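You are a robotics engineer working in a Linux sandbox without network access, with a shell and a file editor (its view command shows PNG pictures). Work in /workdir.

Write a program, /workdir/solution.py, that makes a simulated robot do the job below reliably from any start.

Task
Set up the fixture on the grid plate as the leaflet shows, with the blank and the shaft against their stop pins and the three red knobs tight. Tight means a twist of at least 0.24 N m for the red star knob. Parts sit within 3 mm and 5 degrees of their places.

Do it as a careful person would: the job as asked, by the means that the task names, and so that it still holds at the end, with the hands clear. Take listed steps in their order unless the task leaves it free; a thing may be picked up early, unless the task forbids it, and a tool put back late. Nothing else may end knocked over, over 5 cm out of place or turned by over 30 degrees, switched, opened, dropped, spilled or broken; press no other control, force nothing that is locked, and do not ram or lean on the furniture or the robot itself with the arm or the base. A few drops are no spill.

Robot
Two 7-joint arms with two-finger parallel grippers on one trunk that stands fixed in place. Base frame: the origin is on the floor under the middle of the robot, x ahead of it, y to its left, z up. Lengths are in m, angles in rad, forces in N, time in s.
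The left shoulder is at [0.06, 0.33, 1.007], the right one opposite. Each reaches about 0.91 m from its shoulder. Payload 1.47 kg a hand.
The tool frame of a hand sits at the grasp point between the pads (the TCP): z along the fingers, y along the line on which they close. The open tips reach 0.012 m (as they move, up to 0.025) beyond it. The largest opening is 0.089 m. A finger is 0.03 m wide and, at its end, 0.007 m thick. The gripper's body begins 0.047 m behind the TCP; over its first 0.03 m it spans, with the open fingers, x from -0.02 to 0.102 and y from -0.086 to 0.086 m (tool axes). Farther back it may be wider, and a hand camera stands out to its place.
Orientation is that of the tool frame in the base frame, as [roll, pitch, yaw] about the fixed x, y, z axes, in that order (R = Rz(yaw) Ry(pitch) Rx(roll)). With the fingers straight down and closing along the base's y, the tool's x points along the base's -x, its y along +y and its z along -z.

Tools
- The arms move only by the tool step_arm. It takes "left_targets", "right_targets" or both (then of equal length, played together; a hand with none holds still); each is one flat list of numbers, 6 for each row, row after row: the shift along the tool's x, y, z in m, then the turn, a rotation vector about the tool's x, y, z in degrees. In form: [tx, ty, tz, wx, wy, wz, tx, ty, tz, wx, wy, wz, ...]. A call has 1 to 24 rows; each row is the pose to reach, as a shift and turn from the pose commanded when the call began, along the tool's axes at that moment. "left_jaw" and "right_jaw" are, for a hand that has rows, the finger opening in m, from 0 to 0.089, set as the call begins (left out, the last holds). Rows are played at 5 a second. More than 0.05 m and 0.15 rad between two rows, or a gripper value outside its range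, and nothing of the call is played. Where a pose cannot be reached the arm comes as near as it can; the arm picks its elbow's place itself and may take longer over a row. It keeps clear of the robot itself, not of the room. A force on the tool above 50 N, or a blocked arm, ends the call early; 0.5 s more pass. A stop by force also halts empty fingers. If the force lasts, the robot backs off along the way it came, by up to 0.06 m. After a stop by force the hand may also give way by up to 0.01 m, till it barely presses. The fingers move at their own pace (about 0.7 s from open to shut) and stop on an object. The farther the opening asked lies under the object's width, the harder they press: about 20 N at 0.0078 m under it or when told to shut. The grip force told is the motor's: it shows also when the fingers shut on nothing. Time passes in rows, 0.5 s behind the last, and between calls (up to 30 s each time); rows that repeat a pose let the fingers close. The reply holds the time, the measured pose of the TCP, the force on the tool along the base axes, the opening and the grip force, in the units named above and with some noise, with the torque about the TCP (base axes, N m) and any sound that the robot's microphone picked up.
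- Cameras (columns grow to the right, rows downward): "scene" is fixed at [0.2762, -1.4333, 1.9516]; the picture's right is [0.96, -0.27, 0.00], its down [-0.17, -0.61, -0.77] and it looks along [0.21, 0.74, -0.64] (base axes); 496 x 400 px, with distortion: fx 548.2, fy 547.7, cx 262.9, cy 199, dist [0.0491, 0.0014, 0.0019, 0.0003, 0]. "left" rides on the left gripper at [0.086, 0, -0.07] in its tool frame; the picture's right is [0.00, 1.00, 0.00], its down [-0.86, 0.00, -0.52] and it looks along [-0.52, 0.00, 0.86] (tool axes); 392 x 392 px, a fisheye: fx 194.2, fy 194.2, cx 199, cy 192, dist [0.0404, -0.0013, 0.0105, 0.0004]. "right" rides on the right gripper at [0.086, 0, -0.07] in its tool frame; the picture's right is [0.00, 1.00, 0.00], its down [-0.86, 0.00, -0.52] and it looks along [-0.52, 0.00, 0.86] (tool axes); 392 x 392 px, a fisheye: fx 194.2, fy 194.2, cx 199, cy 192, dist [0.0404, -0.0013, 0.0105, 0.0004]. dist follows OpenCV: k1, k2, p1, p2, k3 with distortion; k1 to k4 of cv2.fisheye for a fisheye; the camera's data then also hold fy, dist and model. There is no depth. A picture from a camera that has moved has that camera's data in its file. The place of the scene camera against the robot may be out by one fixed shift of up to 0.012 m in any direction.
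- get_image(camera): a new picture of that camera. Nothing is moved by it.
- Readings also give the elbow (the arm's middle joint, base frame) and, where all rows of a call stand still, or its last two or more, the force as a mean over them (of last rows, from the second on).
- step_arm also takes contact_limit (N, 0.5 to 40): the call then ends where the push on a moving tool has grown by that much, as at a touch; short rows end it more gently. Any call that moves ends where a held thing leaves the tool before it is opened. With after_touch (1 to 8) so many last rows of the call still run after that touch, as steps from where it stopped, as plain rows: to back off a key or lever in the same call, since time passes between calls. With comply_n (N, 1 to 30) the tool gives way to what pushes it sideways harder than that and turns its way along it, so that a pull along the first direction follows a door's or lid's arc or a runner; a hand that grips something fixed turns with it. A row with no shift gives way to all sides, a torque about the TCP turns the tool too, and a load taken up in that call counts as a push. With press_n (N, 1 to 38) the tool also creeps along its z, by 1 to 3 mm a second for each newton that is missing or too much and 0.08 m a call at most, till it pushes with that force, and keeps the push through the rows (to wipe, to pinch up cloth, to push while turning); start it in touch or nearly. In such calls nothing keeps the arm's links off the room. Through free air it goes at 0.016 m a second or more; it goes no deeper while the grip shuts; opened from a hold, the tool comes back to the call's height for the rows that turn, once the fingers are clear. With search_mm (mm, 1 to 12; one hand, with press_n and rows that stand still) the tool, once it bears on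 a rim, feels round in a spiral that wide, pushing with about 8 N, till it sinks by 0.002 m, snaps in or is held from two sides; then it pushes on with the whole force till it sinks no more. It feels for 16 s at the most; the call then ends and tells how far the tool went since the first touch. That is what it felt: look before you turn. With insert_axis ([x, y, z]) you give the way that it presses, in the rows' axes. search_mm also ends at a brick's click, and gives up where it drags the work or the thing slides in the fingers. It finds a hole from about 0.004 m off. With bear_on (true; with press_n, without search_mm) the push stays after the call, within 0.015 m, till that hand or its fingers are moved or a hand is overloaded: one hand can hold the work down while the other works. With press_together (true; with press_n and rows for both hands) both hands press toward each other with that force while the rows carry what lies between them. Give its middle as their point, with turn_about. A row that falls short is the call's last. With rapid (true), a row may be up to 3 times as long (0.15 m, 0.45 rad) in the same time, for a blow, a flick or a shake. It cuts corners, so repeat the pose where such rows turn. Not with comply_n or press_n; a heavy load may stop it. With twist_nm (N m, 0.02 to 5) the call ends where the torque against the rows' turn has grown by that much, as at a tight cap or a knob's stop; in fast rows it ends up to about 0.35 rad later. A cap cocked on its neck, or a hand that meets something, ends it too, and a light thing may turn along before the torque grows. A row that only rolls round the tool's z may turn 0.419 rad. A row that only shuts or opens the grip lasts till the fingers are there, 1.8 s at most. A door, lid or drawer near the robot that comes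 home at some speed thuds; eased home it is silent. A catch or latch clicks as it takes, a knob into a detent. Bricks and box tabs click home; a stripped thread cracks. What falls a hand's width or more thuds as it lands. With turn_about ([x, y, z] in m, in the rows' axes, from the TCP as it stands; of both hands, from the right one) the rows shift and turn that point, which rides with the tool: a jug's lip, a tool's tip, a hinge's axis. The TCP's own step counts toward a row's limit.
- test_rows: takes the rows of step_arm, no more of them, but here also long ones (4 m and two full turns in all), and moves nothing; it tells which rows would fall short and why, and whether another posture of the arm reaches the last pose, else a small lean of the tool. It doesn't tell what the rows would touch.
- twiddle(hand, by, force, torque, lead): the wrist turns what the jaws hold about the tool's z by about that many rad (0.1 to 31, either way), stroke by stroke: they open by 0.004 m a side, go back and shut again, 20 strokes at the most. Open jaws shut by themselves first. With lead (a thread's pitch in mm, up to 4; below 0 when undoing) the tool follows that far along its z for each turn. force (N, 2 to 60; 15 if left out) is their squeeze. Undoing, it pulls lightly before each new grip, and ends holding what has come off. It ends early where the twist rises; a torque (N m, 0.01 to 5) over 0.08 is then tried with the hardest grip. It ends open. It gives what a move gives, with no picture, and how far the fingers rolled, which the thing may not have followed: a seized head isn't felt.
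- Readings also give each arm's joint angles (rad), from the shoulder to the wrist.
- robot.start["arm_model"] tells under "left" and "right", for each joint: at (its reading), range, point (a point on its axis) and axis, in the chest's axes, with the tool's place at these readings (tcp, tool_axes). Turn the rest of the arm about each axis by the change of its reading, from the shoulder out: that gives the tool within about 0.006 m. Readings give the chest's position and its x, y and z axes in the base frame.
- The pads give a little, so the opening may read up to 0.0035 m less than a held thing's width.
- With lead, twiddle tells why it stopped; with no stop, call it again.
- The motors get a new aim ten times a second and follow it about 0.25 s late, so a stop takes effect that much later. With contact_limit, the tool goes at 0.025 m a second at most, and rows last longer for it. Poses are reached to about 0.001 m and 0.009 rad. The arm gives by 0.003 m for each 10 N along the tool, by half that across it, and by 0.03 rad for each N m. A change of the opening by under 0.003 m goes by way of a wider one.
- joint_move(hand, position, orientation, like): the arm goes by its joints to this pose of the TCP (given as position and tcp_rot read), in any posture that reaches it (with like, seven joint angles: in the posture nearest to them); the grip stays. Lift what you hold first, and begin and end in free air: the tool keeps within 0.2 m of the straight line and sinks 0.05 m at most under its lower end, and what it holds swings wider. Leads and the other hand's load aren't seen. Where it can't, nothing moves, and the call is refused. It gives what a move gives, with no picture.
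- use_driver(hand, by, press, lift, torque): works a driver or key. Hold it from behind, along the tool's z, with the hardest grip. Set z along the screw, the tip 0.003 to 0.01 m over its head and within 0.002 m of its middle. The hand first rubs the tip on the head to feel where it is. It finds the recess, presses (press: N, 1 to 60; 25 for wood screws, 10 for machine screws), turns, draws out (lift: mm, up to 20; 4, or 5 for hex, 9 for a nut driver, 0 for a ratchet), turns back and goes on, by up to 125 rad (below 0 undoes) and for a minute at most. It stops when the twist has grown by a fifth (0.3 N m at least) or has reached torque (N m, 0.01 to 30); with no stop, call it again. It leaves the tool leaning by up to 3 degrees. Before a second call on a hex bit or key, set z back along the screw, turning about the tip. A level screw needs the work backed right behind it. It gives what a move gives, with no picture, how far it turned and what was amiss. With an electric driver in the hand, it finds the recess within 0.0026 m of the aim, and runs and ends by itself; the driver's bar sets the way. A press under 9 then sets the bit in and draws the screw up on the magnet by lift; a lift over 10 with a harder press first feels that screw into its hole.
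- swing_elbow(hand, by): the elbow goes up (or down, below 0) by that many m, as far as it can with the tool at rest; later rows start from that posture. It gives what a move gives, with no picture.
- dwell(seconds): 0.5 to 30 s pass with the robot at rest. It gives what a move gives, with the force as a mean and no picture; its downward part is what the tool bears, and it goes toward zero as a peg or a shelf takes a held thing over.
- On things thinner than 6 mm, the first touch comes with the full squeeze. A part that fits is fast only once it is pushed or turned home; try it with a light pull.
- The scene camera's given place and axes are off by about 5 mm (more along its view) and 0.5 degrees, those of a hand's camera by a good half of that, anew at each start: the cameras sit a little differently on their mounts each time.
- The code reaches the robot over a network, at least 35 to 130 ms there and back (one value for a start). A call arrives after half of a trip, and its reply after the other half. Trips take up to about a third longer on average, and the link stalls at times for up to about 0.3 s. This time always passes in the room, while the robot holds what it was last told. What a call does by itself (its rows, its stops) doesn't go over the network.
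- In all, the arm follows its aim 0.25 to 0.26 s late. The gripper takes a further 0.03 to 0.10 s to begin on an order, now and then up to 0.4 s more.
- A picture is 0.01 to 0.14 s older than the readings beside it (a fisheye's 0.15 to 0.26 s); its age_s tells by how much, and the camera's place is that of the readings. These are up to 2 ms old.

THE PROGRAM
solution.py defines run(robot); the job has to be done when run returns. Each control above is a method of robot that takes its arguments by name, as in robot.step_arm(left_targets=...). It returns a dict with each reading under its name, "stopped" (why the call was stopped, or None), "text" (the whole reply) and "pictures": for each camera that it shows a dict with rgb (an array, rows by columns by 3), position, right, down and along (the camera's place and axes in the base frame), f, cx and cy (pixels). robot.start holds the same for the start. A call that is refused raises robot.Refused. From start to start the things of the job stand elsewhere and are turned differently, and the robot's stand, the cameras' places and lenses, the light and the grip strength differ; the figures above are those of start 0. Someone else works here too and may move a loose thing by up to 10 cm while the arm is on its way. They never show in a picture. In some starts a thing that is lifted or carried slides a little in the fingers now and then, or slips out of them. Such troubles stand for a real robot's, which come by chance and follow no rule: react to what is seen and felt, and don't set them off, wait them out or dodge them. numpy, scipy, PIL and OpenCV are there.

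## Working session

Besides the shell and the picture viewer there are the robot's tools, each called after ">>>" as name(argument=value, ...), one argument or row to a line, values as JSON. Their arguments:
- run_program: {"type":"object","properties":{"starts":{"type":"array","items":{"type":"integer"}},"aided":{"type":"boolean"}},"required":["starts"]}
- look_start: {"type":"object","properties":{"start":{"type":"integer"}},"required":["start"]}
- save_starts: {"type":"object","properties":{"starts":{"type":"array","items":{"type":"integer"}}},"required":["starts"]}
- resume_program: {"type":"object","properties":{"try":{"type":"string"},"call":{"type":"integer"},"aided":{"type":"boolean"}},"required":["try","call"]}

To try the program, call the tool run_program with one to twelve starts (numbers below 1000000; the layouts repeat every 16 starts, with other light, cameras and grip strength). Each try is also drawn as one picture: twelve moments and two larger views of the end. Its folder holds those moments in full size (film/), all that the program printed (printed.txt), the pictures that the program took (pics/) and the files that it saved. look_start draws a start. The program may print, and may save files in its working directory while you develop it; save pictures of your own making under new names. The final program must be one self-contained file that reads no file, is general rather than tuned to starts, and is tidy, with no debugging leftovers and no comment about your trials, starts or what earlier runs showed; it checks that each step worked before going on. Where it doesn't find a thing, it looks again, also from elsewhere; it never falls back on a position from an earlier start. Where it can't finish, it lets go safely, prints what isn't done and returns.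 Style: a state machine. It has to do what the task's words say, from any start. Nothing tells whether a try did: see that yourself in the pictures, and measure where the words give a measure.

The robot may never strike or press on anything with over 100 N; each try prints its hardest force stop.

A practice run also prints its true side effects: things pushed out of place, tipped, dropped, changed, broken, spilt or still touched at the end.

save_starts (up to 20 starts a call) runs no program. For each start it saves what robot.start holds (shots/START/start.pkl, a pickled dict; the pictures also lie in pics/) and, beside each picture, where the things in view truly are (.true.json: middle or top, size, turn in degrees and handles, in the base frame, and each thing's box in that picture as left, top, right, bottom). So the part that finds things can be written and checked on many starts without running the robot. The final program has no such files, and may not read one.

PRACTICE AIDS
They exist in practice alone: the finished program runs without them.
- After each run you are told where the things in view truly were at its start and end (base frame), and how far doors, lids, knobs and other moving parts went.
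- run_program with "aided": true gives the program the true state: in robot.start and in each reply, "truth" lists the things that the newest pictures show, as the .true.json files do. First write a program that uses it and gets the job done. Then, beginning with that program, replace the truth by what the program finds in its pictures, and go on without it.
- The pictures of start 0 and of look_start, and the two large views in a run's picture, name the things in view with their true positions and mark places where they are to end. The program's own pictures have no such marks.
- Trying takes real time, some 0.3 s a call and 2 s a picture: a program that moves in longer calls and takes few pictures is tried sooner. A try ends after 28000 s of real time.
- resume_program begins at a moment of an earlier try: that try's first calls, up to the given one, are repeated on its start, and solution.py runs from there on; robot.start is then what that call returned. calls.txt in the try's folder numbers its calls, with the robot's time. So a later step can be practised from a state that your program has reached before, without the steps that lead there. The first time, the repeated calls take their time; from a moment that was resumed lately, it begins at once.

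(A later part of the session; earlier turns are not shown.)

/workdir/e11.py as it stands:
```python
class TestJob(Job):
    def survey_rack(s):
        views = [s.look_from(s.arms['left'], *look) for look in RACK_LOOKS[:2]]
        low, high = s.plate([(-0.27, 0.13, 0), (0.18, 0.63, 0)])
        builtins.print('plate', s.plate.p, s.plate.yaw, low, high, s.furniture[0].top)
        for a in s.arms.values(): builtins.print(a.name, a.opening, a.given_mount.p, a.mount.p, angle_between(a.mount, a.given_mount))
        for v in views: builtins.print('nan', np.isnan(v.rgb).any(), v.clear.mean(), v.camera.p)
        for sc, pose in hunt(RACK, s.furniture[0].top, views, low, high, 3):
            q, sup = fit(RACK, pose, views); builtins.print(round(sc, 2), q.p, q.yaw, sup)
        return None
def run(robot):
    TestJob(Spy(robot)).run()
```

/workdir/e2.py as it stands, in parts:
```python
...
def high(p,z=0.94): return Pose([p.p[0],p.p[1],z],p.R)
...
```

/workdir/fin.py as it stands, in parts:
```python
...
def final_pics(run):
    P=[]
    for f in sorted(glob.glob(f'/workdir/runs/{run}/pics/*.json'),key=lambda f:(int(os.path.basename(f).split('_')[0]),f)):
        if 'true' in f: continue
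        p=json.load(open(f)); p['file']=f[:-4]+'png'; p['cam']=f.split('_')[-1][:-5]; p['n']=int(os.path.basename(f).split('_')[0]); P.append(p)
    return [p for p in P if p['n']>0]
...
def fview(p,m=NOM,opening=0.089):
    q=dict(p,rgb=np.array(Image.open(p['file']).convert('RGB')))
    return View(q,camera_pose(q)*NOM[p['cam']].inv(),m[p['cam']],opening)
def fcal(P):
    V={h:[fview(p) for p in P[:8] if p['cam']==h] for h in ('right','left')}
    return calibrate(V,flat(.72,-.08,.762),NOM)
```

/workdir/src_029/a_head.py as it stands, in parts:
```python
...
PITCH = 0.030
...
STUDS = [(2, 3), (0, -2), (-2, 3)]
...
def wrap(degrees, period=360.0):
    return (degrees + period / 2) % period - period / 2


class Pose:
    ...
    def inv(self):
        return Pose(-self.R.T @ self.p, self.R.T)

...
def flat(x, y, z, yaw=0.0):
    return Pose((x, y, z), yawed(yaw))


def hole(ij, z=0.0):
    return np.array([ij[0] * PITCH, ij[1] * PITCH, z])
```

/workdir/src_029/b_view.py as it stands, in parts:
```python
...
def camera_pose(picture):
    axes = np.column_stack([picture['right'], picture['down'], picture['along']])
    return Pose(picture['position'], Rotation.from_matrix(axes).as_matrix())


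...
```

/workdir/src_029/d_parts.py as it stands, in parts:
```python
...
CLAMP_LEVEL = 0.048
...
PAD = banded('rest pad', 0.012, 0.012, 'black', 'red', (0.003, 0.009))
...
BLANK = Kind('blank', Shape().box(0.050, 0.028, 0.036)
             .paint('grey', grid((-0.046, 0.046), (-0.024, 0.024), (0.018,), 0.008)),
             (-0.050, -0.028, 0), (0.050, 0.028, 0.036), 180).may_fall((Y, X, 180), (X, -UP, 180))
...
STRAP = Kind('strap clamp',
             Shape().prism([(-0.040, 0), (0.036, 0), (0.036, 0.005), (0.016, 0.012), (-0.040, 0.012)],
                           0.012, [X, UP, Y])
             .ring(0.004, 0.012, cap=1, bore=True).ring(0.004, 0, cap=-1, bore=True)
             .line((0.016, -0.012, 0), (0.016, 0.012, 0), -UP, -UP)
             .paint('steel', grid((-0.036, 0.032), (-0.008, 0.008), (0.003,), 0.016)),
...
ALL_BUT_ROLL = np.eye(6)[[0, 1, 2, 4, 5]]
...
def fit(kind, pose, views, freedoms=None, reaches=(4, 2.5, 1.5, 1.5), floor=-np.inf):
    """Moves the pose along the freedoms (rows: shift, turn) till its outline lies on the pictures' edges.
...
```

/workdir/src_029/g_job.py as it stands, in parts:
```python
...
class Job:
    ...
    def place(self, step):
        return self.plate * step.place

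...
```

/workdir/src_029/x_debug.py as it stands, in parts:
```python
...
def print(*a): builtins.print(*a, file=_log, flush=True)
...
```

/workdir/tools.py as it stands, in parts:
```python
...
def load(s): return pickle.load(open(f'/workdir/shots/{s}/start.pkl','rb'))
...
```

```bash
cd /workdir && sed -n 285,472p src/g_job.py
```

```text
    def survey_rack(self):
        """Finds the rack, and with it the parts in its slots. Each new try adds a picture from elsewhere."""
        views = [self.look_from(self.arms['left'], *look) for look in RACK_LOOKS[:2 + self.step.tries]]
        low, high = self.plate([(-0.27, 0.13, 0), (0.18, 0.63, 0)])
        fits = [fit(RACK, pose, views) for _, pose in hunt(RACK, self.furniture[0].top, views, low, high, 3)]
        rack, support = max(fits, key=lambda fitted: fitted[1], default=(None, 0.0))
        print('rack', rack and (rack.p, rack.yaw), support)  #D
        if support < 0.5:
            raise Trouble('the rack is not to be seen')
        rack = flat(*rack.p, wrap(rack.yaw, 180))
        self.furniture.append(Thing(RACK, rack))
        self.stock += [Thing(kind, rack * flat(*xy, RACK_THICKNESS)) for kind, xy in RACK_SLOTS]
        return self.choose

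    def search(self):
        """Looks for the step's part: first where it was last, then ever farther over the bench."""
        step, place = self.step, self.place(self.step)
        near = self.trail[-1] if self.trail else place.p
        areas = sorted(self.plate(SEARCH_AREAS), key=lambda area: np.linalg.norm(area - near))
        best, searched = (LIKELY, None), []
        for count, area in enumerate(self.trail[::-1] + areas, 1):
            if any(np.linalg.norm((area - other)[:2]) < 0.05 for other in searched):
                continue
            searched.append(area)
            views = self.look_round(area)
            likely = [Thing(step.kind, place)] if np.linalg.norm((area - place.p)[:2]) < 0.1 else []
            sightings = seek(step.kind, views, area - 0.13, area + 0.13, self.things(), likely)
            for merit, thing in [rated for rated in sightings if self.is_near(rated[1])][:2]:
                print('maybe', thing.centre, round(merit, 2), np.round(thing.note, 2))  #D
                if merit < LIKELY - 0.1 or best[0] > SURE:
                    break
                spot = thing.centre
                close = views if np.linalg.norm((spot - area)[:2]) < 0.04 else self.look_round(spot)
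                for merit, thing in seek(step.kind, close, spot - 0.02, spot + 0.02, self.things(), [thing])[:1]:
                    print('close', [(round(m, 2), ([t.kind.upright] + t.kind.upright.fallen).index(t.kind), round(t.pose.tilt)) for m, t in seek.rated[:6]], np.round(thing.note, 2))  #D
                    merit -= 0.1 * sum(np.linalg.norm(thing.centre - phantom) < 0.01 for phantom in self.phantoms)
                    best = max(best, (merit, thing), key=lambda rated: rated[0])
            if best[0] > SURE - 0.07 * (count == len(self.trail)):
                break
        thing = best[1]
        if thing is None:
            step.tries += TRIES_PER_STEP // 3
            raise Trouble('it is nowhere to be seen')
        print('FOUND', thing.kind.name, ([step.kind] + step.kind.fallen).index(thing.kind), thing.centre, round(thing.pose.yaw), round(thing.pose.tilt), round(best[0], 2))  #D
        self.robot.compare(thing)  #D
        self.trail = [thing.centre]
        if self.is_in_place(step, thing):
            return self.run_down if step.kind is KNOB else self.accept
        self.stray = thing
        self.stock.append(thing)
        return self.survey_bench if step.tries % 4 == 3 and not step.kind.pegs else self.choose

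    # ---- states: moving a part

    def choose(self):
        self.move = None
        if not any(thing.kind is RACK for thing in self.furniture):
            return self.survey_rack
        step = next((step for step in self.steps if not step.thing), None)
        if step is None:
            return self.choose_knob
        if self.unsettled and not self.stray and step.kind in (STRAP, KNOB):
            return self.check_loose_parts
        self.step = step
        return self.plan if any(thing.kind.upright is step.kind for thing in self.stock) else self.search

    def plan(self):
        """Chooses the next move: to the part's place if that can be done, or else one that prepares it."""
        self.step.tries += 1
        if self.step.tries > TRIES_PER_STEP:
            return self.give_up
        kind, place, things, arms = self.step.kind, self.place(self.step), self.things(), self.arms.values()
        sources = [self.stray] if self.stray else [thing for thing in self.stock if thing.kind is kind]
        others = [thing for thing in things if thing is not sources[0]]
        upright, level = sources[0].kind is kind, sources[0].pose.tilt < 8
        move, self.arrival = Move(), {BLANK: self.lay_blank, SHAFT: self.lay_shaft, STRAP: self.slip_on,
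                                      KNOB: self.screw_on}.get(kind, self.insert)
        if upright and level:
            release = place.shifted(self.plate.R @ SHAFT_RELEASE) if kind is SHAFT else place
            move = plan_fitting(arms, sources, release, things)
            for other in self.steps:
                if move.cost > 4 and kind.pegs and other.kind is kind and other is not self.step and not other.thing:
                    first = plan_fitting(arms, sources, self.place(other), things)
                    first.cost += 1.5 + plan_fitting(arms, [Thing(kind, self.place(other))], place, things).cost
                    move = min(move, first, key=lambda m: m.cost)
        elif level:
            move, self.arrival = plan_roll(arms, sources[0], self.spots(), others), self.set_down
        if move.pick_cost > (3.5 if upright else 1.5):
            fetch = plan_fetch(arms, sources[0], self.free_places(sources[0].kind, others), others)
            if fetch.cost + 0.5 < move.cost:
                move, self.arrival = fetch, self.set_down
        if move.cost > 14:
            drag = plan_drag(arms, sources[0], others)
            if drag.cost + 10 < move.cost:
                move, self.arrival = drag, self.drag
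        if move.cost == np.inf:
            self.stock.remove(sources[0])
            self.stray, self.trail = None, [sources[0].centre]
            self.phantoms.append(sources[0].centre)
            raise Trouble('there is no way to take hold of it')
        self.move = move
        print('plan', round(move.cost, 2), self.arrival.__name__, move.arm.name, np.round(lean_of((move.start * move.grasp.tool).R)), np.round(lean_of((move.end * move.grasp.tool).R)), round(move.grasp.width, 4), move.start.p, move.end.p)  #D
        return self.approach

    def approach(self):
        """Hovers over the part and makes sure that it is still there."""
        move, arm, kind = self.move, self.move.arm, self.move.thing.kind
        hover = (move.start * move.grasp.tool).shifted(HOVER * UP)
        wide = min(move.grasp.open + 0.02, 0.089)
        self.travel(arm, hover, wide if crowding(hover, wide, self.things()) < 1 else move.grasp.open)
        view = arm.look()
        pose, support = fit(kind, move.start, [view], floor=move.start.p[2] if kind.pegs else -np.inf)
        merit, shift = 0.6 * support + 0.4 * likeness(kind, pose, [view]), np.linalg.norm(pose.p - move.start.p)
        print('refit', (pose.p - move.start.p) * 1000, round(pose.yaw - move.start.yaw, 1), round(support, 2), round(merit, 2))  #D
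        is_stray, self.stray = move.thing is self.stray, None
        self.stock.remove(move.thing)
        self.trail = [move.thing.centre]
        if not is_stray and (support < 0.4 or merit < 0.55 or shift > 0.004):
            self.move = None
            return self.search
        if not is_stray and not kind.pegs:
            move.start = pose
        return self.drag if self.arrival == self.drag else self.pick

    def drag(self):
        """Sets the fingertips on a part that they cannot get round, and slides it to where they can."""
        move, arm = self.move, self.move.arm
        tool = move.start * move.grasp.tool
        arm.go(tool.shifted(0.035 * UP), jaw=move.grasp.width)
        arm.follow([tool.shifted(-0.008 * UP)], step=0.005, contact_limit=3)
        print('touch', (arm.pose.p - tool.p) * 1000)  #D
        if abs(arm.pose.p[2] - tool.p[2]) > 0.006:
            arm.snags.append(tool)
            raise Trouble('the fingers did not come down on it')
        arm.wipe(move.end.p - move.start.p, 7)
        arm.feel(HOVER * UP, 15, 0.005)
        self.move, self.trail = None, [move.end(move.thing.kind.middle * UP)]
        return self.search

    def pick(self):
        move, arm = self.move, self.move.arm
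        tool = move.start * move.grasp.tool
        arm.go(tool.shifted(0.035 * UP), jaw=move.grasp.open)
        self.descend(arm, tool)
        print('width', arm.opening, (arm.pose.p - tool.p) * 1000)  #D
        if not -0.0025 < arm.opening - move.grasp.width < 0.004:
            if arm.opening < 0.003:
                self.phantoms.append(move.thing.centre)
            else:
                arm.snags.append(tool)
            raise Trouble('the fingers did not close on it')
        meant = move.grasp.tool.inv()
        self.held = meant.shifted(((arm.pose.inv() * move.start).p - meant.p) * [1, 0, 1])
        if (self.arrival == self.lay_blank and np.linalg.norm(move.start.p - move.end.p) < 0.008
                and angle_between(move.start, move.end) < 8):
            return self.lay_blank
        arm.go(arm.pose.shifted(0.02 * UP), step=0.008, rest=0)
        self.expect_hold()
        return self.carry

    def carry(self):
        move, arm = self.move, self.move.arm
        tool = move.end * self.held.inv()
        self.travel(arm, tool.shifted((self.carrying_level(tool) - tool.p[2]) * UP))
        self.expect_hold()
        self.trail.append(move.end.p)
        self.robot.in_hand(self)  #D
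        return self.arrival

    def lower(self, tool, height):
        """Brings the held part down to a height over a pose of the tool. True if it met something before."""
        arm = self.move.arm
        if arm.follow([tool.shifted(height * UP)], step=0.005, contact_limit=5):
            return True
        arm.trim(tool.shifted(height * UP))
        return False

    def sink(self, entry):
        """Lowers the held part into or over its mate, which it meets `entry` above its place."""
        arm, tool = self.move.arm, self.move.end * self.held.inv()
        if not self.lower(tool, entry + 0.002):
            arm.feel(-(entry + 0.004) * UP, 7)
        print('sink', (arm.pose.p - tool.p) * 1000)  #D
        if arm.pose.p[2] - tool.p[2] > 0.006:
            arm.search(10, 4)
            print('searched', (arm.pose.p - tool.p) * 1000)  #D
        self.expect_hold()
        if arm.pose.p[2] - tool.p[2] > 0.006:
```

```bash
cd /workdir && cat t42.py; cat fin.py; cat build.py; nproc; free -g
```

```text
# blank offsets over time in final-build runs
from fin import *
for run in sys.argv[1:]:
    P=final_pics(run); plate,mounts,_=fcal(P); place=plate*flat(0.002,0.084,PAD.high[2]); out=[]
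    for k in range(14,len(P)-3):
        tools=[camera_pose(p)*NOM[p['cam']].inv() for p in P[k:k+4]]
        d=[np.linalg.norm((t.p-place.p)[:2]) for t in tools]
        if d[3]<0.008 and abs(d[1]-0.12)<0.01 and abs(d[0]-0.094)<0.01:
            pose,sup=fit(BLANK,place,[fview(p,mounts) for p in P[k:k+4]],ALL_BUT_ROLL,(5,4,2.5,1.5,1.5))
            dx,dy,dz=(pose.p-place.p)*1000; th=np.radians(pose.yaw-place.yaw)
            out.append('#%d%s (%.1f %.1f %.1f) %.1f° gaps n%.1f f%.1f e%.1f'%(P[k]['n'],P[k]['cam'][0],dx,dy,dz,np.degrees(th),-(dy-32*th),-(dy+28*th),-(dx+24*th)))
    builtins.print(run[-3:],' | '.join(out[:1]+out[-3:] if len(out)>4 else out),flush=True)
# loads the pictures of a final-build run (png + json)
from t19 import *
import glob,os
from PIL import Image
from scipy.spatial.transform import Rotation as Rot
def final_pics(run):
    P=[]
    for f in sorted(glob.glob(f'/workdir/runs/{run}/pics/*.json'),key=lambda f:(int(os.path.basename(f).split('_')[0]),f)):
        if 'true' in f: continue
        p=json.load(open(f)); p['file']=f[:-4]+'png'; p['cam']=f.split('_')[-1][:-5]; p['n']=int(os.path.basename(f).split('_')[0]); P.append(p)
    return [p for p in P if p['n']>0]
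d0=load(0); NOM={h:Pose(d0[h+'_position'],Rot.from_euler('xyz',d0[h+'_tcp_rot']).as_matrix()).inv()*camera_pose(d0['pictures'][h]) for h in ('left','right')}
def fview(p,m=NOM,opening=0.089):
    q=dict(p,rgb=np.array(Image.open(p['file']).convert('RGB')))
    return View(q,camera_pose(q)*NOM[p['cam']].inv(),m[p['cam']],opening)
def fcal(P):
    V={h:[fview(p) for p in P[:8] if p['cam']==h] for h in ('right','left')}
    return calibrate(V,flat(.72,-.08,.762),NOM)
import sys,glob,os
# usage: build.py [experiment.py]   (final: build.py --final)
parts=sorted(p for p in glob.glob('/workdir/src/*.py') if not os.path.basename(p).startswith('x_'))
text=''.join(open(p).read() for p in parts)
if '--final' in sys.argv: text=''.join(l for l in text.splitlines(True) if not l.rstrip().endswith('#D'))
else:
    text+=open('/workdir/src/x_debug.py').read()
    for a in sys.argv[1:]: text+='\n'+open(a).read()
open('/workdir/solution.py','w').write(text); compile(text,'solution.py','exec'); print(len(text.split('\n')),'lines')
2
               total        used        free      shared  buff/cache   available
Mem:               3           0           3           0           0           3
Swap:              0           0           0
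```

```bash
cd /workdir && cat src/e_arm.py
```

```text
# ---------------------------------------------------------------- the arms

class Trouble(Exception):
    """A step did not go as meant."""


def lean(yaw, tilt, roll=0.0):
    """Tool axes with the fingers tilted from straight down toward the heading yaw (degrees).

    The hand camera is then on the far, raised side.
    """
    return Rotation.from_euler('ZYX', [yaw, -tilt, roll], degrees=True).as_matrix() @ FLIP


def lean_of(R):
    yaw, pitch, roll = Rotation.from_matrix(R @ FLIP).as_euler('ZYX', degrees=True)
    return np.array([yaw, -pitch, roll])


def angle_between(a, b):
    return np.degrees(Rotation.from_matrix(a.R @ b.R.T).magnitude())


def floats(values):
    return [float(v) for v in values]


class Arm:
    """One arm with its gripper and camera."""

    def __init__(self, robot, name):
        self.robot, self.name = robot, name
        self.side = 1 if name == 'left' else -1
        self.reading = robot.start
        self.shoulder = np.array(robot.start['chest position']) + robot.start['arm_model'][name]['point'][0]
        self.home = Pose(self.shoulder + [0.55, 0.20 * self.side, -0.02], lean(10 * self.side, 12))
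        self.given_mount = self.mount = None
        self.snags = []

    def read(self, what):
        return self.reading[f'{self.name}_{what}']

    @property
    def pose(self):
        return Pose(self.read('position'), Rotation.from_euler('xyz', self.read('tcp_rot')).as_matrix())

    @property
    def opening(self):
        return self.read('opening')

    @property
    def force(self):
        return np.array(self.read('wrist_force'))

    @property
    def torque(self):
        return np.array(self.read('ft_torque'))

    def play(self, poses, jaw=None, origin=None, **options):
        """One step_arm call through the poses. Returns why it was stopped, or None.

        A hand that holds something fast is not quite where it was told to be; origin is that told pose.
        """
        rows = [(origin or self.pose).inv() * pose for pose in poses]
        options[f'{self.name}_targets'] = floats(np.concatenate(
            [np.r_[row.p, Rotation.from_matrix(row.R).as_rotvec(degrees=True)] for row in rows]))
        if jaw is not None:
            options[f'{self.name}_jaw'] = float(np.clip(jaw, 0, 0.089))
        self.reading = self.robot.step_arm(**options)
        if 'left the tool' in (self.reading['stopped'] or ''):
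            raise Trouble('it slipped out of the fingers')
        return self.reading['stopped']

    def path(self, goals, step):
        """Rows along straight lines through the goals, easing in and out of each."""
        poses, start = [], self.pose
        for goal in goals:
            a, b = lean_of(start.R), lean_of(goal.R)
            size = max(np.linalg.norm(goal.p - start.p) / step, np.abs(b - a).sum() / 8, 1e-6)
            shares = np.ones(int(np.ceil(size)) + (size > 1.5))
            if size > 1.5:
                shares[[0, -1]] = 0.5
            poses += [Pose(start.p + t * (goal.p - start.p), lean(*(a + t * (b - a))))
                      for t in np.cumsum(shares) / shares.sum()]
            start = goal
        return poses

    def follow(self, goals, step=0.04, jaw=None, rest=2, **options):
        """Moves through the goals. Returns why it was stopped, or None."""
        poses = self.path(goals, step)
        poses += poses[-1:] * rest
        while len(poses) > 24:
            stopped = self.play(poses[:21] + poses[20:21], jaw, **options)
            if stopped or not self.is_at(poses[20], 0.008):
                return stopped or 'fell short'
            poses = poses[21:]
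        return self.play(poses, jaw, **options)

    def is_at(self, goal, tolerance):
        return np.linalg.norm(self.pose.p - goal.p) < tolerance and angle_between(self.pose, goal) < 3

    def go(self, *goals, tolerance=0.004, **options):
        """Moves through free air."""
        stopped = self.follow(goals, **options)
        if not stopped and not self.is_at(goals[-1], tolerance - 0.001):
            stopped = self.follow(goals[-1:], **options)
        if stopped or not self.is_at(goals[-1], tolerance):
            raise Trouble(f'the {self.name} arm did not get through: {stopped or "out of reach"}')

    def trim(self, goal):
        """Takes out the last fraction of a millimetre, by the tool's own readings. Height matters least."""
        for tolerance in np.linspace(0.00025, 0.0006, 7):
            error = np.linalg.norm((self.pose.p - goal.p) * [1, 1, 0.3])
            askew = angle_between(self.pose, goal) > 0.7
            if error < tolerance and not askew:
                break
            self.go(goal if askew else Pose(goal.p, self.pose.R))

    def feel(self, shift, limit, step=0.004):
        """Moves by the shift, or till the push has grown by the limit. True if it met something."""
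        return bool(self.follow([self.pose.shifted(shift)], step, contact_limit=limit))

    def creep(self, point, way):
        """Pushes gently along a way till the TCP is level with the point, or meets firm resistance."""
        for _ in range(4):
            rest = (point - self.pose.p) @ way
            shift = (rest - 0.0008 if rest > 0.0015 else rest) * way
            if rest < 0.0002 or self.feel(shift, 6, 0.001) or self.force @ way < -5:
                break

    def search(self, force, width):
        """Presses straight down and feels round for a hole."""
        self.play([self.pose] * 3, press_n=force, search_mm=width, insert_axis=floats(self.pose.R.T @ -UP))

    def wipe(self, shift, force):
        """Presses straight down while moving by the shift."""
        rows = [self.pose] * 3 + self.path([self.pose.shifted(shift)], 0.004)
        self.play(rows + rows[-1:], press_n=force, insert_axis=floats(self.pose.R.T @ -UP))

    def nudge(self, degrees, axis):
        """Turns on by a little about an upright axis. Returns the twist about it that the hand then meets."""
        self.play([self.pose.turned(np.radians(degrees) * UP, axis)])
        return -np.sign(degrees) * (self.torque + np.cross(self.pose.p - axis, self.force))[2]

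    def grip(self, opening):
        self.play([self.pose] * 2, jaw=opening)

    def is_wound(self):
        """True if the arm has drifted into a posture in which a rolling joint may soon meet its end."""
        return np.any(np.abs(self.read('joint angles'))[[0, 2, 4, 6]] > [1.6, 1.6, 2.2, 2.7])

    def unfold(self):
        """Goes home by the joints, into the elbow-up posture with the wrist in the middle of its range."""
        self.reading = self.robot.joint_move(hand=self.name, position=floats(self.home.p),
                                             orientation=floats(Rotation.from_matrix(self.home.R).as_euler('xyz')),
                                             like=[-0.35 * self.side, 0.3, 0.0, 1.7, 0.0, 1.1, -0.15 * self.side])

    def look(self):
        """A picture from the hand's camera; the arm should have come to rest."""
        picture = self.robot.get_image(camera=self.name)['pictures'][self.name]
        if self.mount is None:
            self.given_mount = self.mount = self.pose.inv() * camera_pose(picture)
        return View(picture, camera_pose(picture) * self.given_mount.inv(), self.mount, self.opening)
```

```bash
cd /workdir && cat > t43.py <<'EOF'
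# blank and strap offsets over time in final-build runs, every look_round near the plate
from fin import *
for run in sys.argv[1:]:
    P=final_pics(run); plate,mounts,_=fcal(P); place=plate*flat(0.002,0.084,PAD.high[2])
    S=[plate*flat(*hole(ij,CLAMP_LEVEL),yaw) for ij,yaw in zip(STUDS,(180,90,0))]
    spots={'blank':place,'shaft':plate*flat(0.012,-PITCH,0.0182),'s0':S[0],'s1':S[1],'s2':S[2]}
    builtins.print(run,STUDS)
    for k in range(14,len(P)-3):
        tools=[camera_pose(p)*NOM[p['cam']].inv() for p in P[k:k+4]]
        for name,sp in spots.items():
            d=[np.linalg.norm((t.p-sp.p)[:2]) for t in tools]
            if d[3]<0.008 and abs(d[1]-0.12)<0.01 and abs(d[0]-0.094)<0.01:
                V=[fview(p,mounts) for p in P[k:k+4]]
                pose,sup=fit(BLANK,place,V,ALL_BUT_ROLL,(5,4,2.5,1.5,1.5))
                dx,dy,dz=(pose.p-place.p)*1000; th=np.radians(pose.yaw-place.yaw)
                t='  #%d %s %s blank (%.1f %.1f %.1f) %.1f° sup %.2f'%(P[k]['n'],P[k]['cam'][0],name,dx,dy,dz,np.degrees(th),sup)
                if name[1] in '012':
                    pose,sup=fit(STRAP,sp,V,ALL_BUT_ROLL,(5,4,2.5,1.5,1.5)); t+='   strap (%.1f %.1f %.1f) %.1f°'%(*((pose.p-sp.p)*1000),wrap(pose.yaw-sp.yaw,360))
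                builtins.print(t,flush=True)
EOF
time timeout 500 python3 t43.py 029_start145 029_start137 029_start142 029_start136; grep -n "STUDS\|CLAMP_LEVEL\|_HOLES" src/c_plate.py src/d_parts.py src/a_head.py | head -20
```

```text
029_start145 [(2, 3), (0, -2), (-2, 3)]
  #479 r shaft blank (5.3 -5.4 2.4) -1.0° sup 0.26
  #521 r blank blank (1.0 0.3 -0.9) 0.1° sup 0.87
  #529 r shaft blank (0.5 0.6 -0.9) 0.2° sup 0.95
  #537 r blank blank (0.9 0.2 -0.6) 0.1° sup 0.87
  #571 l s0 blank (0.5 0.7 -0.8) -0.1° sup 0.81   strap (-1.1 -0.3 -0.4) 0.9°
  #607 r s1 blank (0.6 0.5 -0.5) 0.1° sup 0.87   strap (-0.6 -1.0 -0.5) -0.4°
  #640 r s2 blank (0.9 0.1 -0.8) 0.3° sup 0.76   strap (1.1 -0.7 -0.7) -0.6°
  #649 r shaft blank (0.7 0.7 -1.0) -0.0° sup 0.86
  #658 r blank blank (0.7 0.3 -0.3) -0.1° sup 0.71
  #666 r s0 blank (0.6 -0.1 -0.8) 0.5° sup 0.74   strap (-0.9 -0.5 -0.3) 0.5°
  #674 r s1 blank (0.3 0.6 -0.6) 0.0° sup 0.81   strap (-0.5 -1.2 -0.2) -0.3°
  #683 r s2 blank (0.9 0.1 -0.7) 0.2° sup 0.78   strap (1.0 -0.6 -0.7) -0.4°
  #1208 r s2 blank (0.6 0.4 -0.6) 1.9° sup 0.70   strap (0.7 0.2 -0.6) 1.1°
  #1217 r s1 blank (0.3 0.6 -0.7) 2.0° sup 0.78   strap (-0.9 -0.5 -1.0) -0.0°
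  #1225 r s0 blank (0.6 0.2 -1.2) 2.5° sup 0.69   strap (1.0 -0.1 -0.6) -2.5°
  #1233 r blank blank (0.6 0.4 -0.5) 2.1° sup 0.75
  #1241 r shaft blank (0.3 1.0 -1.0) 2.2° sup 0.85
029_start137 [(2, 3), (0, -2), (-2, 3)]
  #418 r shaft blank (3.1 -6.4 4.1) 0.4° sup 0.25
  #449 r blank blank (1.3 0.9 -1.1) -0.1° sup 0.87
  #485 l s0 blank (0.8 0.6 -0.9) -0.3° sup 0.78   strap (-0.1 0.7 -0.9) -0.2°
  #509 r s1 blank (1.1 1.1 -0.9) -0.2° sup 0.85   strap (-0.6 -0.7 -0.9) -0.5°
  #533 r s2 blank (1.3 0.2 -1.0) 0.1° sup 0.75   strap (-0.7 0.1 -0.7) -0.9°
  #541 r shaft blank (1.3 1.2 -1.1) -0.1° sup 0.86
  #550 r blank blank (1.4 0.6 -1.2) -0.1° sup 0.76
  #558 r s0 blank (0.8 0.5 -1.3) 0.2° sup 0.71   strap (0.0 0.7 -0.6) -0.2°
  #566 r s1 blank (1.1 1.2 -1.1) -0.2° sup 0.83   strap (-0.4 -0.9 -0.9) -0.5°
  #574 r s2 blank (1.4 0.3 -0.9) 0.1° sup 0.73   strap (-0.5 0.1 -0.6) -1.0°
  #1101 r s2 blank (1.0 0.5 -1.5) 1.0° sup 0.75   strap (-0.6 0.6 -1.2) -0.3°
  #1109 r s1 blank (-0.1 1.2 -1.5) 1.1° sup 0.81   strap (-0.6 -0.5 -1.4) -0.6°
  #1125 r blank blank (1.2 0.6 -1.3) 1.1° sup 0.77
  #1133 r shaft blank (1.3 1.1 -1.3) 1.1° sup 0.81
029_start142 [(2, 3), (0, -2), (-2, 3)]
  #437 r shaft blank (3.8 -7.7 8.7) 0.3° sup 0.28
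  #477 r blank blank (1.6 0.1 -1.1) -0.3° sup 0.83
  #531 r s1 blank (1.6 0.2 -0.5) -0.3° sup 0.82   strap (1.0 -0.1 -0.9) -0.3°
  #564 r s2 blank (1.4 -0.2 -0.3) -0.2° sup 0.74   strap (0.6 -0.6 -0.5) -1.0°
  #573 r shaft blank (1.1 0.4 -0.8) -0.3° sup 0.82
  #581 r blank blank (1.3 0.1 -1.0) -0.3° sup 0.71
  #589 r s0 blank (0.9 0.0 -1.2) 0.0° sup 0.73   strap (-0.1 -1.0 -0.8) 0.5°
  #597 r s1 blank (0.8 0.4 -0.6) -0.3° sup 0.79   strap (0.7 -0.2 -0.9) -0.2°
  #605 r s2 blank (1.4 -0.2 -0.7) -0.2° sup 0.75   strap (0.6 -0.5 -0.7) -1.1°
  #1140 r s2 blank (0.7 0.5 -1.0) 1.4° sup 0.72   strap (0.3 0.1 -0.8) -0.5°
  #1148 r s1 blank (0.4 1.1 -0.8) 1.3° sup 0.83   strap (-0.9 0.4 -1.0) 1.1°
  #1164 r blank blank (0.8 0.6 -1.5) 1.4° sup 0.77
  #1172 r shaft blank (0.4 1.1 -0.9) 1.5° sup 0.83
029_start136 [(2, 3), (0, -2), (-2, 3)]
  #415 r shaft blank (1.7 -5.7 1.2) 0.6° sup 0.23
  #449 r blank blank (1.2 -0.1 -0.5) -0.3° sup 0.91
  #483 l s0 blank (1.1 0.2 -1.1) -0.6° sup 0.78   strap (-0.2 -0.4 -0.9) -0.3°
  #519 r s1 blank (0.8 0.3 -0.6) -0.4° sup 0.84   strap (0.6 -0.0 -0.1) 0.1°
  #548 r s2 blank (1.3 -0.6 -0.7) -0.2° sup 0.74   strap (0.3 -1.3 -0.5) -0.4°
  #556 r shaft blank (1.0 0.2 -0.8) -0.3° sup 0.84
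  #564 r blank blank (1.2 -0.4 -0.7) -0.3° sup 0.76
  #572 r s0 blank (0.8 -0.4 -0.8) 0.0° sup 0.75   strap (-0.4 -0.7 -0.2) 0.0°
  #580 r s1 blank (0.7 0.1 -0.3) -0.4° sup 0.76   strap (0.1 0.1 -0.5) -0.1°
  #588 r s2 blank (1.0 -0.5 -0.4) -0.2° sup 0.73   strap (0.3 -1.2 -0.2) -0.4°
  #1141 r s2 blank (0.9 -0.3 -0.8) 0.4° sup 0.74   strap (-0.5 -1.0 -0.7) 0.2°
  #1149 r s1 blank (0.8 0.2 -0.5) 0.2° sup 0.80   strap (-0.3 0.5 -0.4) 1.0°
  #1165 r blank blank (1.0 -0.1 -1.3) 0.3° sup 0.79
  #1173 r shaft blank (1.1 0.4 -1.2) 0.3° sup 0.84
src/d_parts.py:7:CLAMP_LEVEL = 0.048
src/a_head.py:27:PAD_HOLES = [(1, 3), (0, 2), (-1, 3)]
src/a_head.py:28:PIN_HOLES = [(3, -1), (2, 2), (1, 4), (-1, 4)]
src/a_head.py:29:POST_HOLES = [(3, 3), (0, -3), (-3, 3)]
src/a_head.py:30:VEE_HOLES = [(1, 0), (1, -2), (-1, 0), (-1, -2)]
src/a_head.py:31:STUDS = [(2, 3), (0, -2), (-2, 3)]
src/a_head.py:32:RINGS = {'red': PAD_HOLES, 'blue': PIN_HOLES, 'yellow': POST_HOLES}
src/a_head.py:34:         if (i, j) not in PAD_HOLES + PIN_HOLES + POST_HOLES + VEE_HOLES + STUDS]
real	0m7.763s
user	0m9.345s
sys	0m0.174s
```

```bash
cd /workdir && ls runs | tr '\n' ' '; ls runs/029_start145; head -c 1500 runs/029_start145/calls.txt; wc -l runs/029_start145/calls.txt; cat runs/029_start145/printed.txt; cat src/x_debug.py
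```

```text
002_start5 003_start0 004_start0 005_start4 006_start4 007_start11 007_start13 007_start24 007_start42 007_start60 007_start7 008_start0 009_start0 010_start0 011_start0 012_start0 013_start0 014_start0 015_start0 016_start0 017_start0 018_start1 018_start2 018_start3 018_start4 019_start1 019_start10 019_start2 019_start5 019_start6 019_start7 019_start8 019_start9 020_start19 020_start27 020_start28 020_start30 021_start1 021_start10 021_start15 021_start5 021_start6 021_start7 021_start8 021_start9 022_start1 022_start10 022_start2 022_start3 022_start6 022_start9 023_start100 023_start101 023_start102 023_start103 023_start104 023_start105 023_start106 023_start107 023_start108 023_start109 023_start110 023_start111 024_start0 024_start1 024_start2 024_start3 024_start4 025_start112 025_start113 025_start114 025_start115 025_start116 025_start117 025_start118 025_start119 025_start120 025_start121 025_start122 025_start123 026_start0 026_start1 026_start2 026_start3 026_start4 026_start5 026_start6 026_start7 026_start8 026_start9 027_start124 027_start125 027_start126 027_start127 027_start128 027_start129 027_start130 027_start131 027_start132 027_start133 027_start134 027_start135 028_start127 029_start136 029_start137 029_start138 029_start139 029_start140 029_start141 029_start142 029_start143 029_start144 029_start145 029_start146 029_start147 calls.txt
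film
film.png
pics
printed.txt
solution.py
1 3.1 s joint_move
2 6.8 s joint_move
3 10.9 s step_arm
4 12.2 s step_arm
5 12.3 s get_image
6 15.8 s step_arm
7 15.8 s get_image
8 20.5 s step_arm
9 20.6 s get_image
10 24.4 s step_arm
11 24.5 s get_image
12 27.9 s step_arm
13 29.0 s joint_move
14 33.2 s step_arm
15 33.3 s get_image
16 36.5 s step_arm
17 36.6 s get_image
18 41.0 s step_arm
19 41.1 s get_image
20 45.0 s step_arm
21 45.1 s get_image
22 55.4 s step_arm
23 56.5 s joint_move
24 59.1 s step_arm
25 59.2 s get_image
26 61.4 s step_arm
27 61.5 s get_image
28 64.1 s step_arm
29 64.2 s get_image
30 66.4 s step_arm
31 66.5 s get_image
32 82.8 s step_arm
33 83.9 s joint_move
34 86.7 s step_arm
35 86.8 s get_image
36 88.8 s step_arm
37 88.9 s get_image
38 93.3 s step_arm
39 95.1 s step_arm
40 95.2 s get_image
41 96.4 s step_arm
42 98.8 s step_arm
43 100.0 s step_arm
44 101.2 s step_arm
45 102.4 s step_arm
46 103.6 s step_arm
47 104.8 s step_arm
48 106.0 s step_arm
49 107.2 s step_arm
50 108.6 s step_arm
51 113.9 s step_arm
52 118.3 s step_arm
53 121.9 s step_arm
54 123.1 s step_arm
55 124.3 s step_arm
56 125.5 s step_arm
57 126.7 s step_arm
58 127.9 s step_arm
59 129.1 s step_arm
60 130.3 s step_arm
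61 132.5 s step_arm
62 134.1 s step_arm
63 136.1 s step_arm
64 136.1 s get_image
65 140.5 s step_arm
66 141.5 s joint_move
67 146.9 s step_arm
68 148.3 s step_arm
69 150.2 s step_arm
70 150.3 s get_image
71 151.6 s step_arm
72 154.0 s step_arm
73 155.2 s step_arm
74 156.4 s step_arm
75 157.8 s step_arm
76 162.9 s step_arm
77 11182 runs/029_start145/calls.txt
Trouble with the stop pin at row 2, column 2: it does not go home.
Not done: the blank at row 0, column 3.


import pickle, builtins
_log = open('log.txt', 'w')
def print(*a): builtins.print(*a, file=_log, flush=True)
np.set_printoptions(precision=4, suppress=True, linewidth=200)
class Spy:
    """dev only: logs calls, keeps pictures"""
    def __init__(s, robot):
        s.r = robot; s.start = robot.start; s.Refused = robot.Refused; s.last = robot.start; s.n = 0; s.np = 0; s.h = 'right'; s.tag = ''; s.truth = robot.start.get('truth')
    def true_of(s, kind, centre):
        key = kind.name.split()[-1] if kind.name not in ('strap clamp', 'vee block') else kind.name.split()[0]
        T = [t for t in s.truth or [] if key in t['name']]
        return min(T, key=lambda t: np.linalg.norm(np.array(t['centre']) - centre), default=None)
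    def compare(s, thing):
        k = thing.kind.upright; P = thing.pose * thing.kind.frame
        c = P((k.points.min(0) + k.points.max(0)) / 2); t = s.true_of(k, c)
        if t: print('truth - seen', np.round((np.array(t['centre']) - c) * 1000, 1), 'tilt', t.get('tilt'), round(P.tilt), 'yaw', t['yaw'], round(P.yaw, 1))
    def in_hand(s, job):
        if s.truth is None: return
        arm = job.move.arm; v = arm.look(); kind = job.move.grasp.kind; pose = v.tool * job.held
        ahead = unit(v.tool.R[:, 0] * [1, 1, 0]); seen, support = fit(kind, pose, [v], np.array([[*ahead, 0, 0, 0]]))
        print('in hand', round((seen.p - pose.p) @ ahead * 1000, 1), round(support, 2), arm.opening); s.compare(Thing(kind, pose))
    def __getattr__(s, name):
        fn = getattr(s.r, name)
        def call(**kw):
            r = fn(**kw); s.n += 1
            if name == 'get_image':
                h = kw['camera']; p = dict(r['pictures'][h]); p.update(cam=h, tag=s.tag, n=s.n, truth=r.get('truth'), state={k: v for k, v in s.last.items() if k not in ('pictures', 'text', 'truth', 'arm_model')})
                s.truth = r.get('truth'); f = open(f'pics{s.np // 50:02d}.pkl', 'ab'); pickle.dump(p, f); f.close(); print(f'  #{s.n} pic {s.np} {h}'); s.np += 1
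                return r
            s.last = r
            h = kw.get('hand') or ('left' if 'left_targets' in kw else 'right' if 'right_targets' in kw else s.h); s.h = h
            if h + '_position' not in r: print(f'  #{s.n}', name, r['text']); return r
            R = Rotation.from_euler('xyz', r[h + '_tcp_rot']).as_matrix()
            opt = {k: (np.round(v, 4).tolist() if not isinstance(v, (str, bool)) else v) for k, v in kw.items() if not k.endswith('targets') and k not in ('hand', 'like', 'position', 'orientation')}
            extra = [l for l in r['text'].split('\n') if not l.startswith(('t:', 'left_', 'right_', 'chest', 'left joints', 'right joints')) and l != r['stopped']]
            print(f"  #{s.n} {r['t']} {name[:4]} {h[0]} n{len(kw.get(h + '_targets', [])) // 6} {r[h + '_position']} {np.round(lean_of(R), 1).tolist()} F{r[h + '_wrist_force']} T{r[h + '_ft_torque']} o{r[h + '_opening']} g{r[h + '_grasp_force']} q{np.round(r[h + '_joint angles'], 1).tolist()}", opt or '', (r['stopped'] or '').replace('stopped in row','STOP').replace('the force on the tool changed by as much as was asked; the commanded pose now lies on the row\'s line, as far along as the tool got','touch').replace(' (right hand)','').replace(' (left hand)',''), extra or '')
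            return r
        return call
_run = run
def run(robot):
    try: _run(Spy(robot))
    except Exception:
        import traceback; print(traceback.format_exc()); builtins.print(traceback.format_exc()[-200:])
```

```bash
cd /workdir; cat e10.py | head -40; python3 - <<'EOF'
import pickle,glob
f=sorted(glob.glob('/workdir/runs/028_start127/pics*.pkl'))
print(f)
p=pickle.load(open(f[0],'rb')); print(p['truth'][:4])
EOF
cat lg; cat lg2
```

```text
# dev: lets parts go on the real carry route, to exercise the recoveries
DROP_CHANCE = {PAD: .45, PIN: .45, POST: .55, VEE: .55, SHAFT: .7, BLANK: .5, STRAP: .5, KNOB: .5}
class TestJob(Job):
    def __init__(s, robot):
        super().__init__(robot); s.rng = np.random.default_rng(int(abs(robot.start['left_position'][0]) * 1e6) + SEED); s.dropped = set(); s.drops = []
    def carry(s):
        m, rng = s.move, s.rng; arm = m.arm; kind = s.step.kind
        first = s.step not in s.dropped; s.dropped.add(s.step)
        if not first or rng.random() > DROP_CHANCE[kind]: return super().carry()
        tool = m.end * s.held.inv(); goal = tool.shifted((s.carrying_level(tool) - tool.p[2]) * UP)
        rows = arm.path(s.route(arm, goal), LADEN_STEP)
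        k = int(rng.integers(1, max(len(rows) - 1, 2)))
        for a in range(0, k, 20): arm.play(rows[a:min(a + 20, k)])
        c = (arm.pose * s.held).p
        with contextlib.suppress(Trouble): arm.play(rows[k:k + 4] + rows[k:k + 4][-1:], jaw=min(0.089, m.grasp.width + 0.008))
        arm.grip(0)
        print('DROP', kind.name, c); s.drops.append(s.step)
        raise Trouble('drop')
    def run_down(s):
        return s.accept
    def choose_knob(s):
        for st in s.steps: st.tight_rounds = 2
        builtins.print('drops', ' '.join(f'{st.kind.name.split()[-1][:3]}{st.tries}' for st in s.drops))
        s.look_round(s.plate([0, 0.09, 0])); return s.finish
    def give_up(s):
        builtins.print('GIVE UP', s.step); print('GIVE UP', s.step)
        if s.holds() or s.step.kind in (VEE, SHAFT, BLANK) or not s.calibrated: s.choose_knob(); return super().give_up()
        s.stock = [t for t in s.stock if t is not s.stray]; s.stray = s.move = None
        return s.accept
SEED = 1
def run(robot):
    try: TestJob(Spy(robot)).run()
    except Exception:
        import traceback; print(traceback.format_exc()); builtins.print(traceback.format_exc()[-300:])
['/workdir/runs/028_start127/pics00.pkl']
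[{'name': 'red-banded rest pad', 'centre': [0.605, 0.327, 0.76], 'size': [0.024, 0.024, 0.024], 'yaw': -79.0, 'tilt': 0, 'foot_top_z': [0.748, 0.772]}, {'name': 'red-banded rest pad', 'centre': [0.615, 0.277, 0.76], 'size': [0.024, 0.024, 0.024], 'yaw': -79.0, 'tilt': 0, 'foot_top_z': [0.748, 0.772]}, {'name': 'red-banded rest pad', 'centre': [0.624, 0.227, 0.76], 'size': [0.024, 0.024, 0.024], 'yaw': -79.0, 'tilt': 0, 'foot_top_z': [0.748, 0.772]}, {'name': 'blue-banded stop pin', 'centre': [0.634, 0.176, 0.768], 'size': [0.016, 0.016, 0.04], 'yaw': -79.0, 'tilt': 0, 'foot_top_z': [0.748, 0.788]}]
#!/bin/bash
grep -v '^  #' /workdir/runs/$1*/log.txt | grep -v '^== \(choose\|appro\|pick\|carry\|insert\|release\|check\)' | cut -c1-200
#!/bin/bash
# lg2 RUN FROM TO : condensed log between two patterns
grep -v '^  #' /workdir/runs/$1*/log.txt | sed -n "/$2/,/$3/p" | grep -v '^== \(choose\|appro\|pick\|carry\|insert\|release\|check\|recover\|search\|accept\|set_down\|plan\)\|^offset\|^in hand' | sed 's/np.float64//g; s/truth - seen/T/; s/Trouble with the .*: /!! /' | cut -c1-150
```

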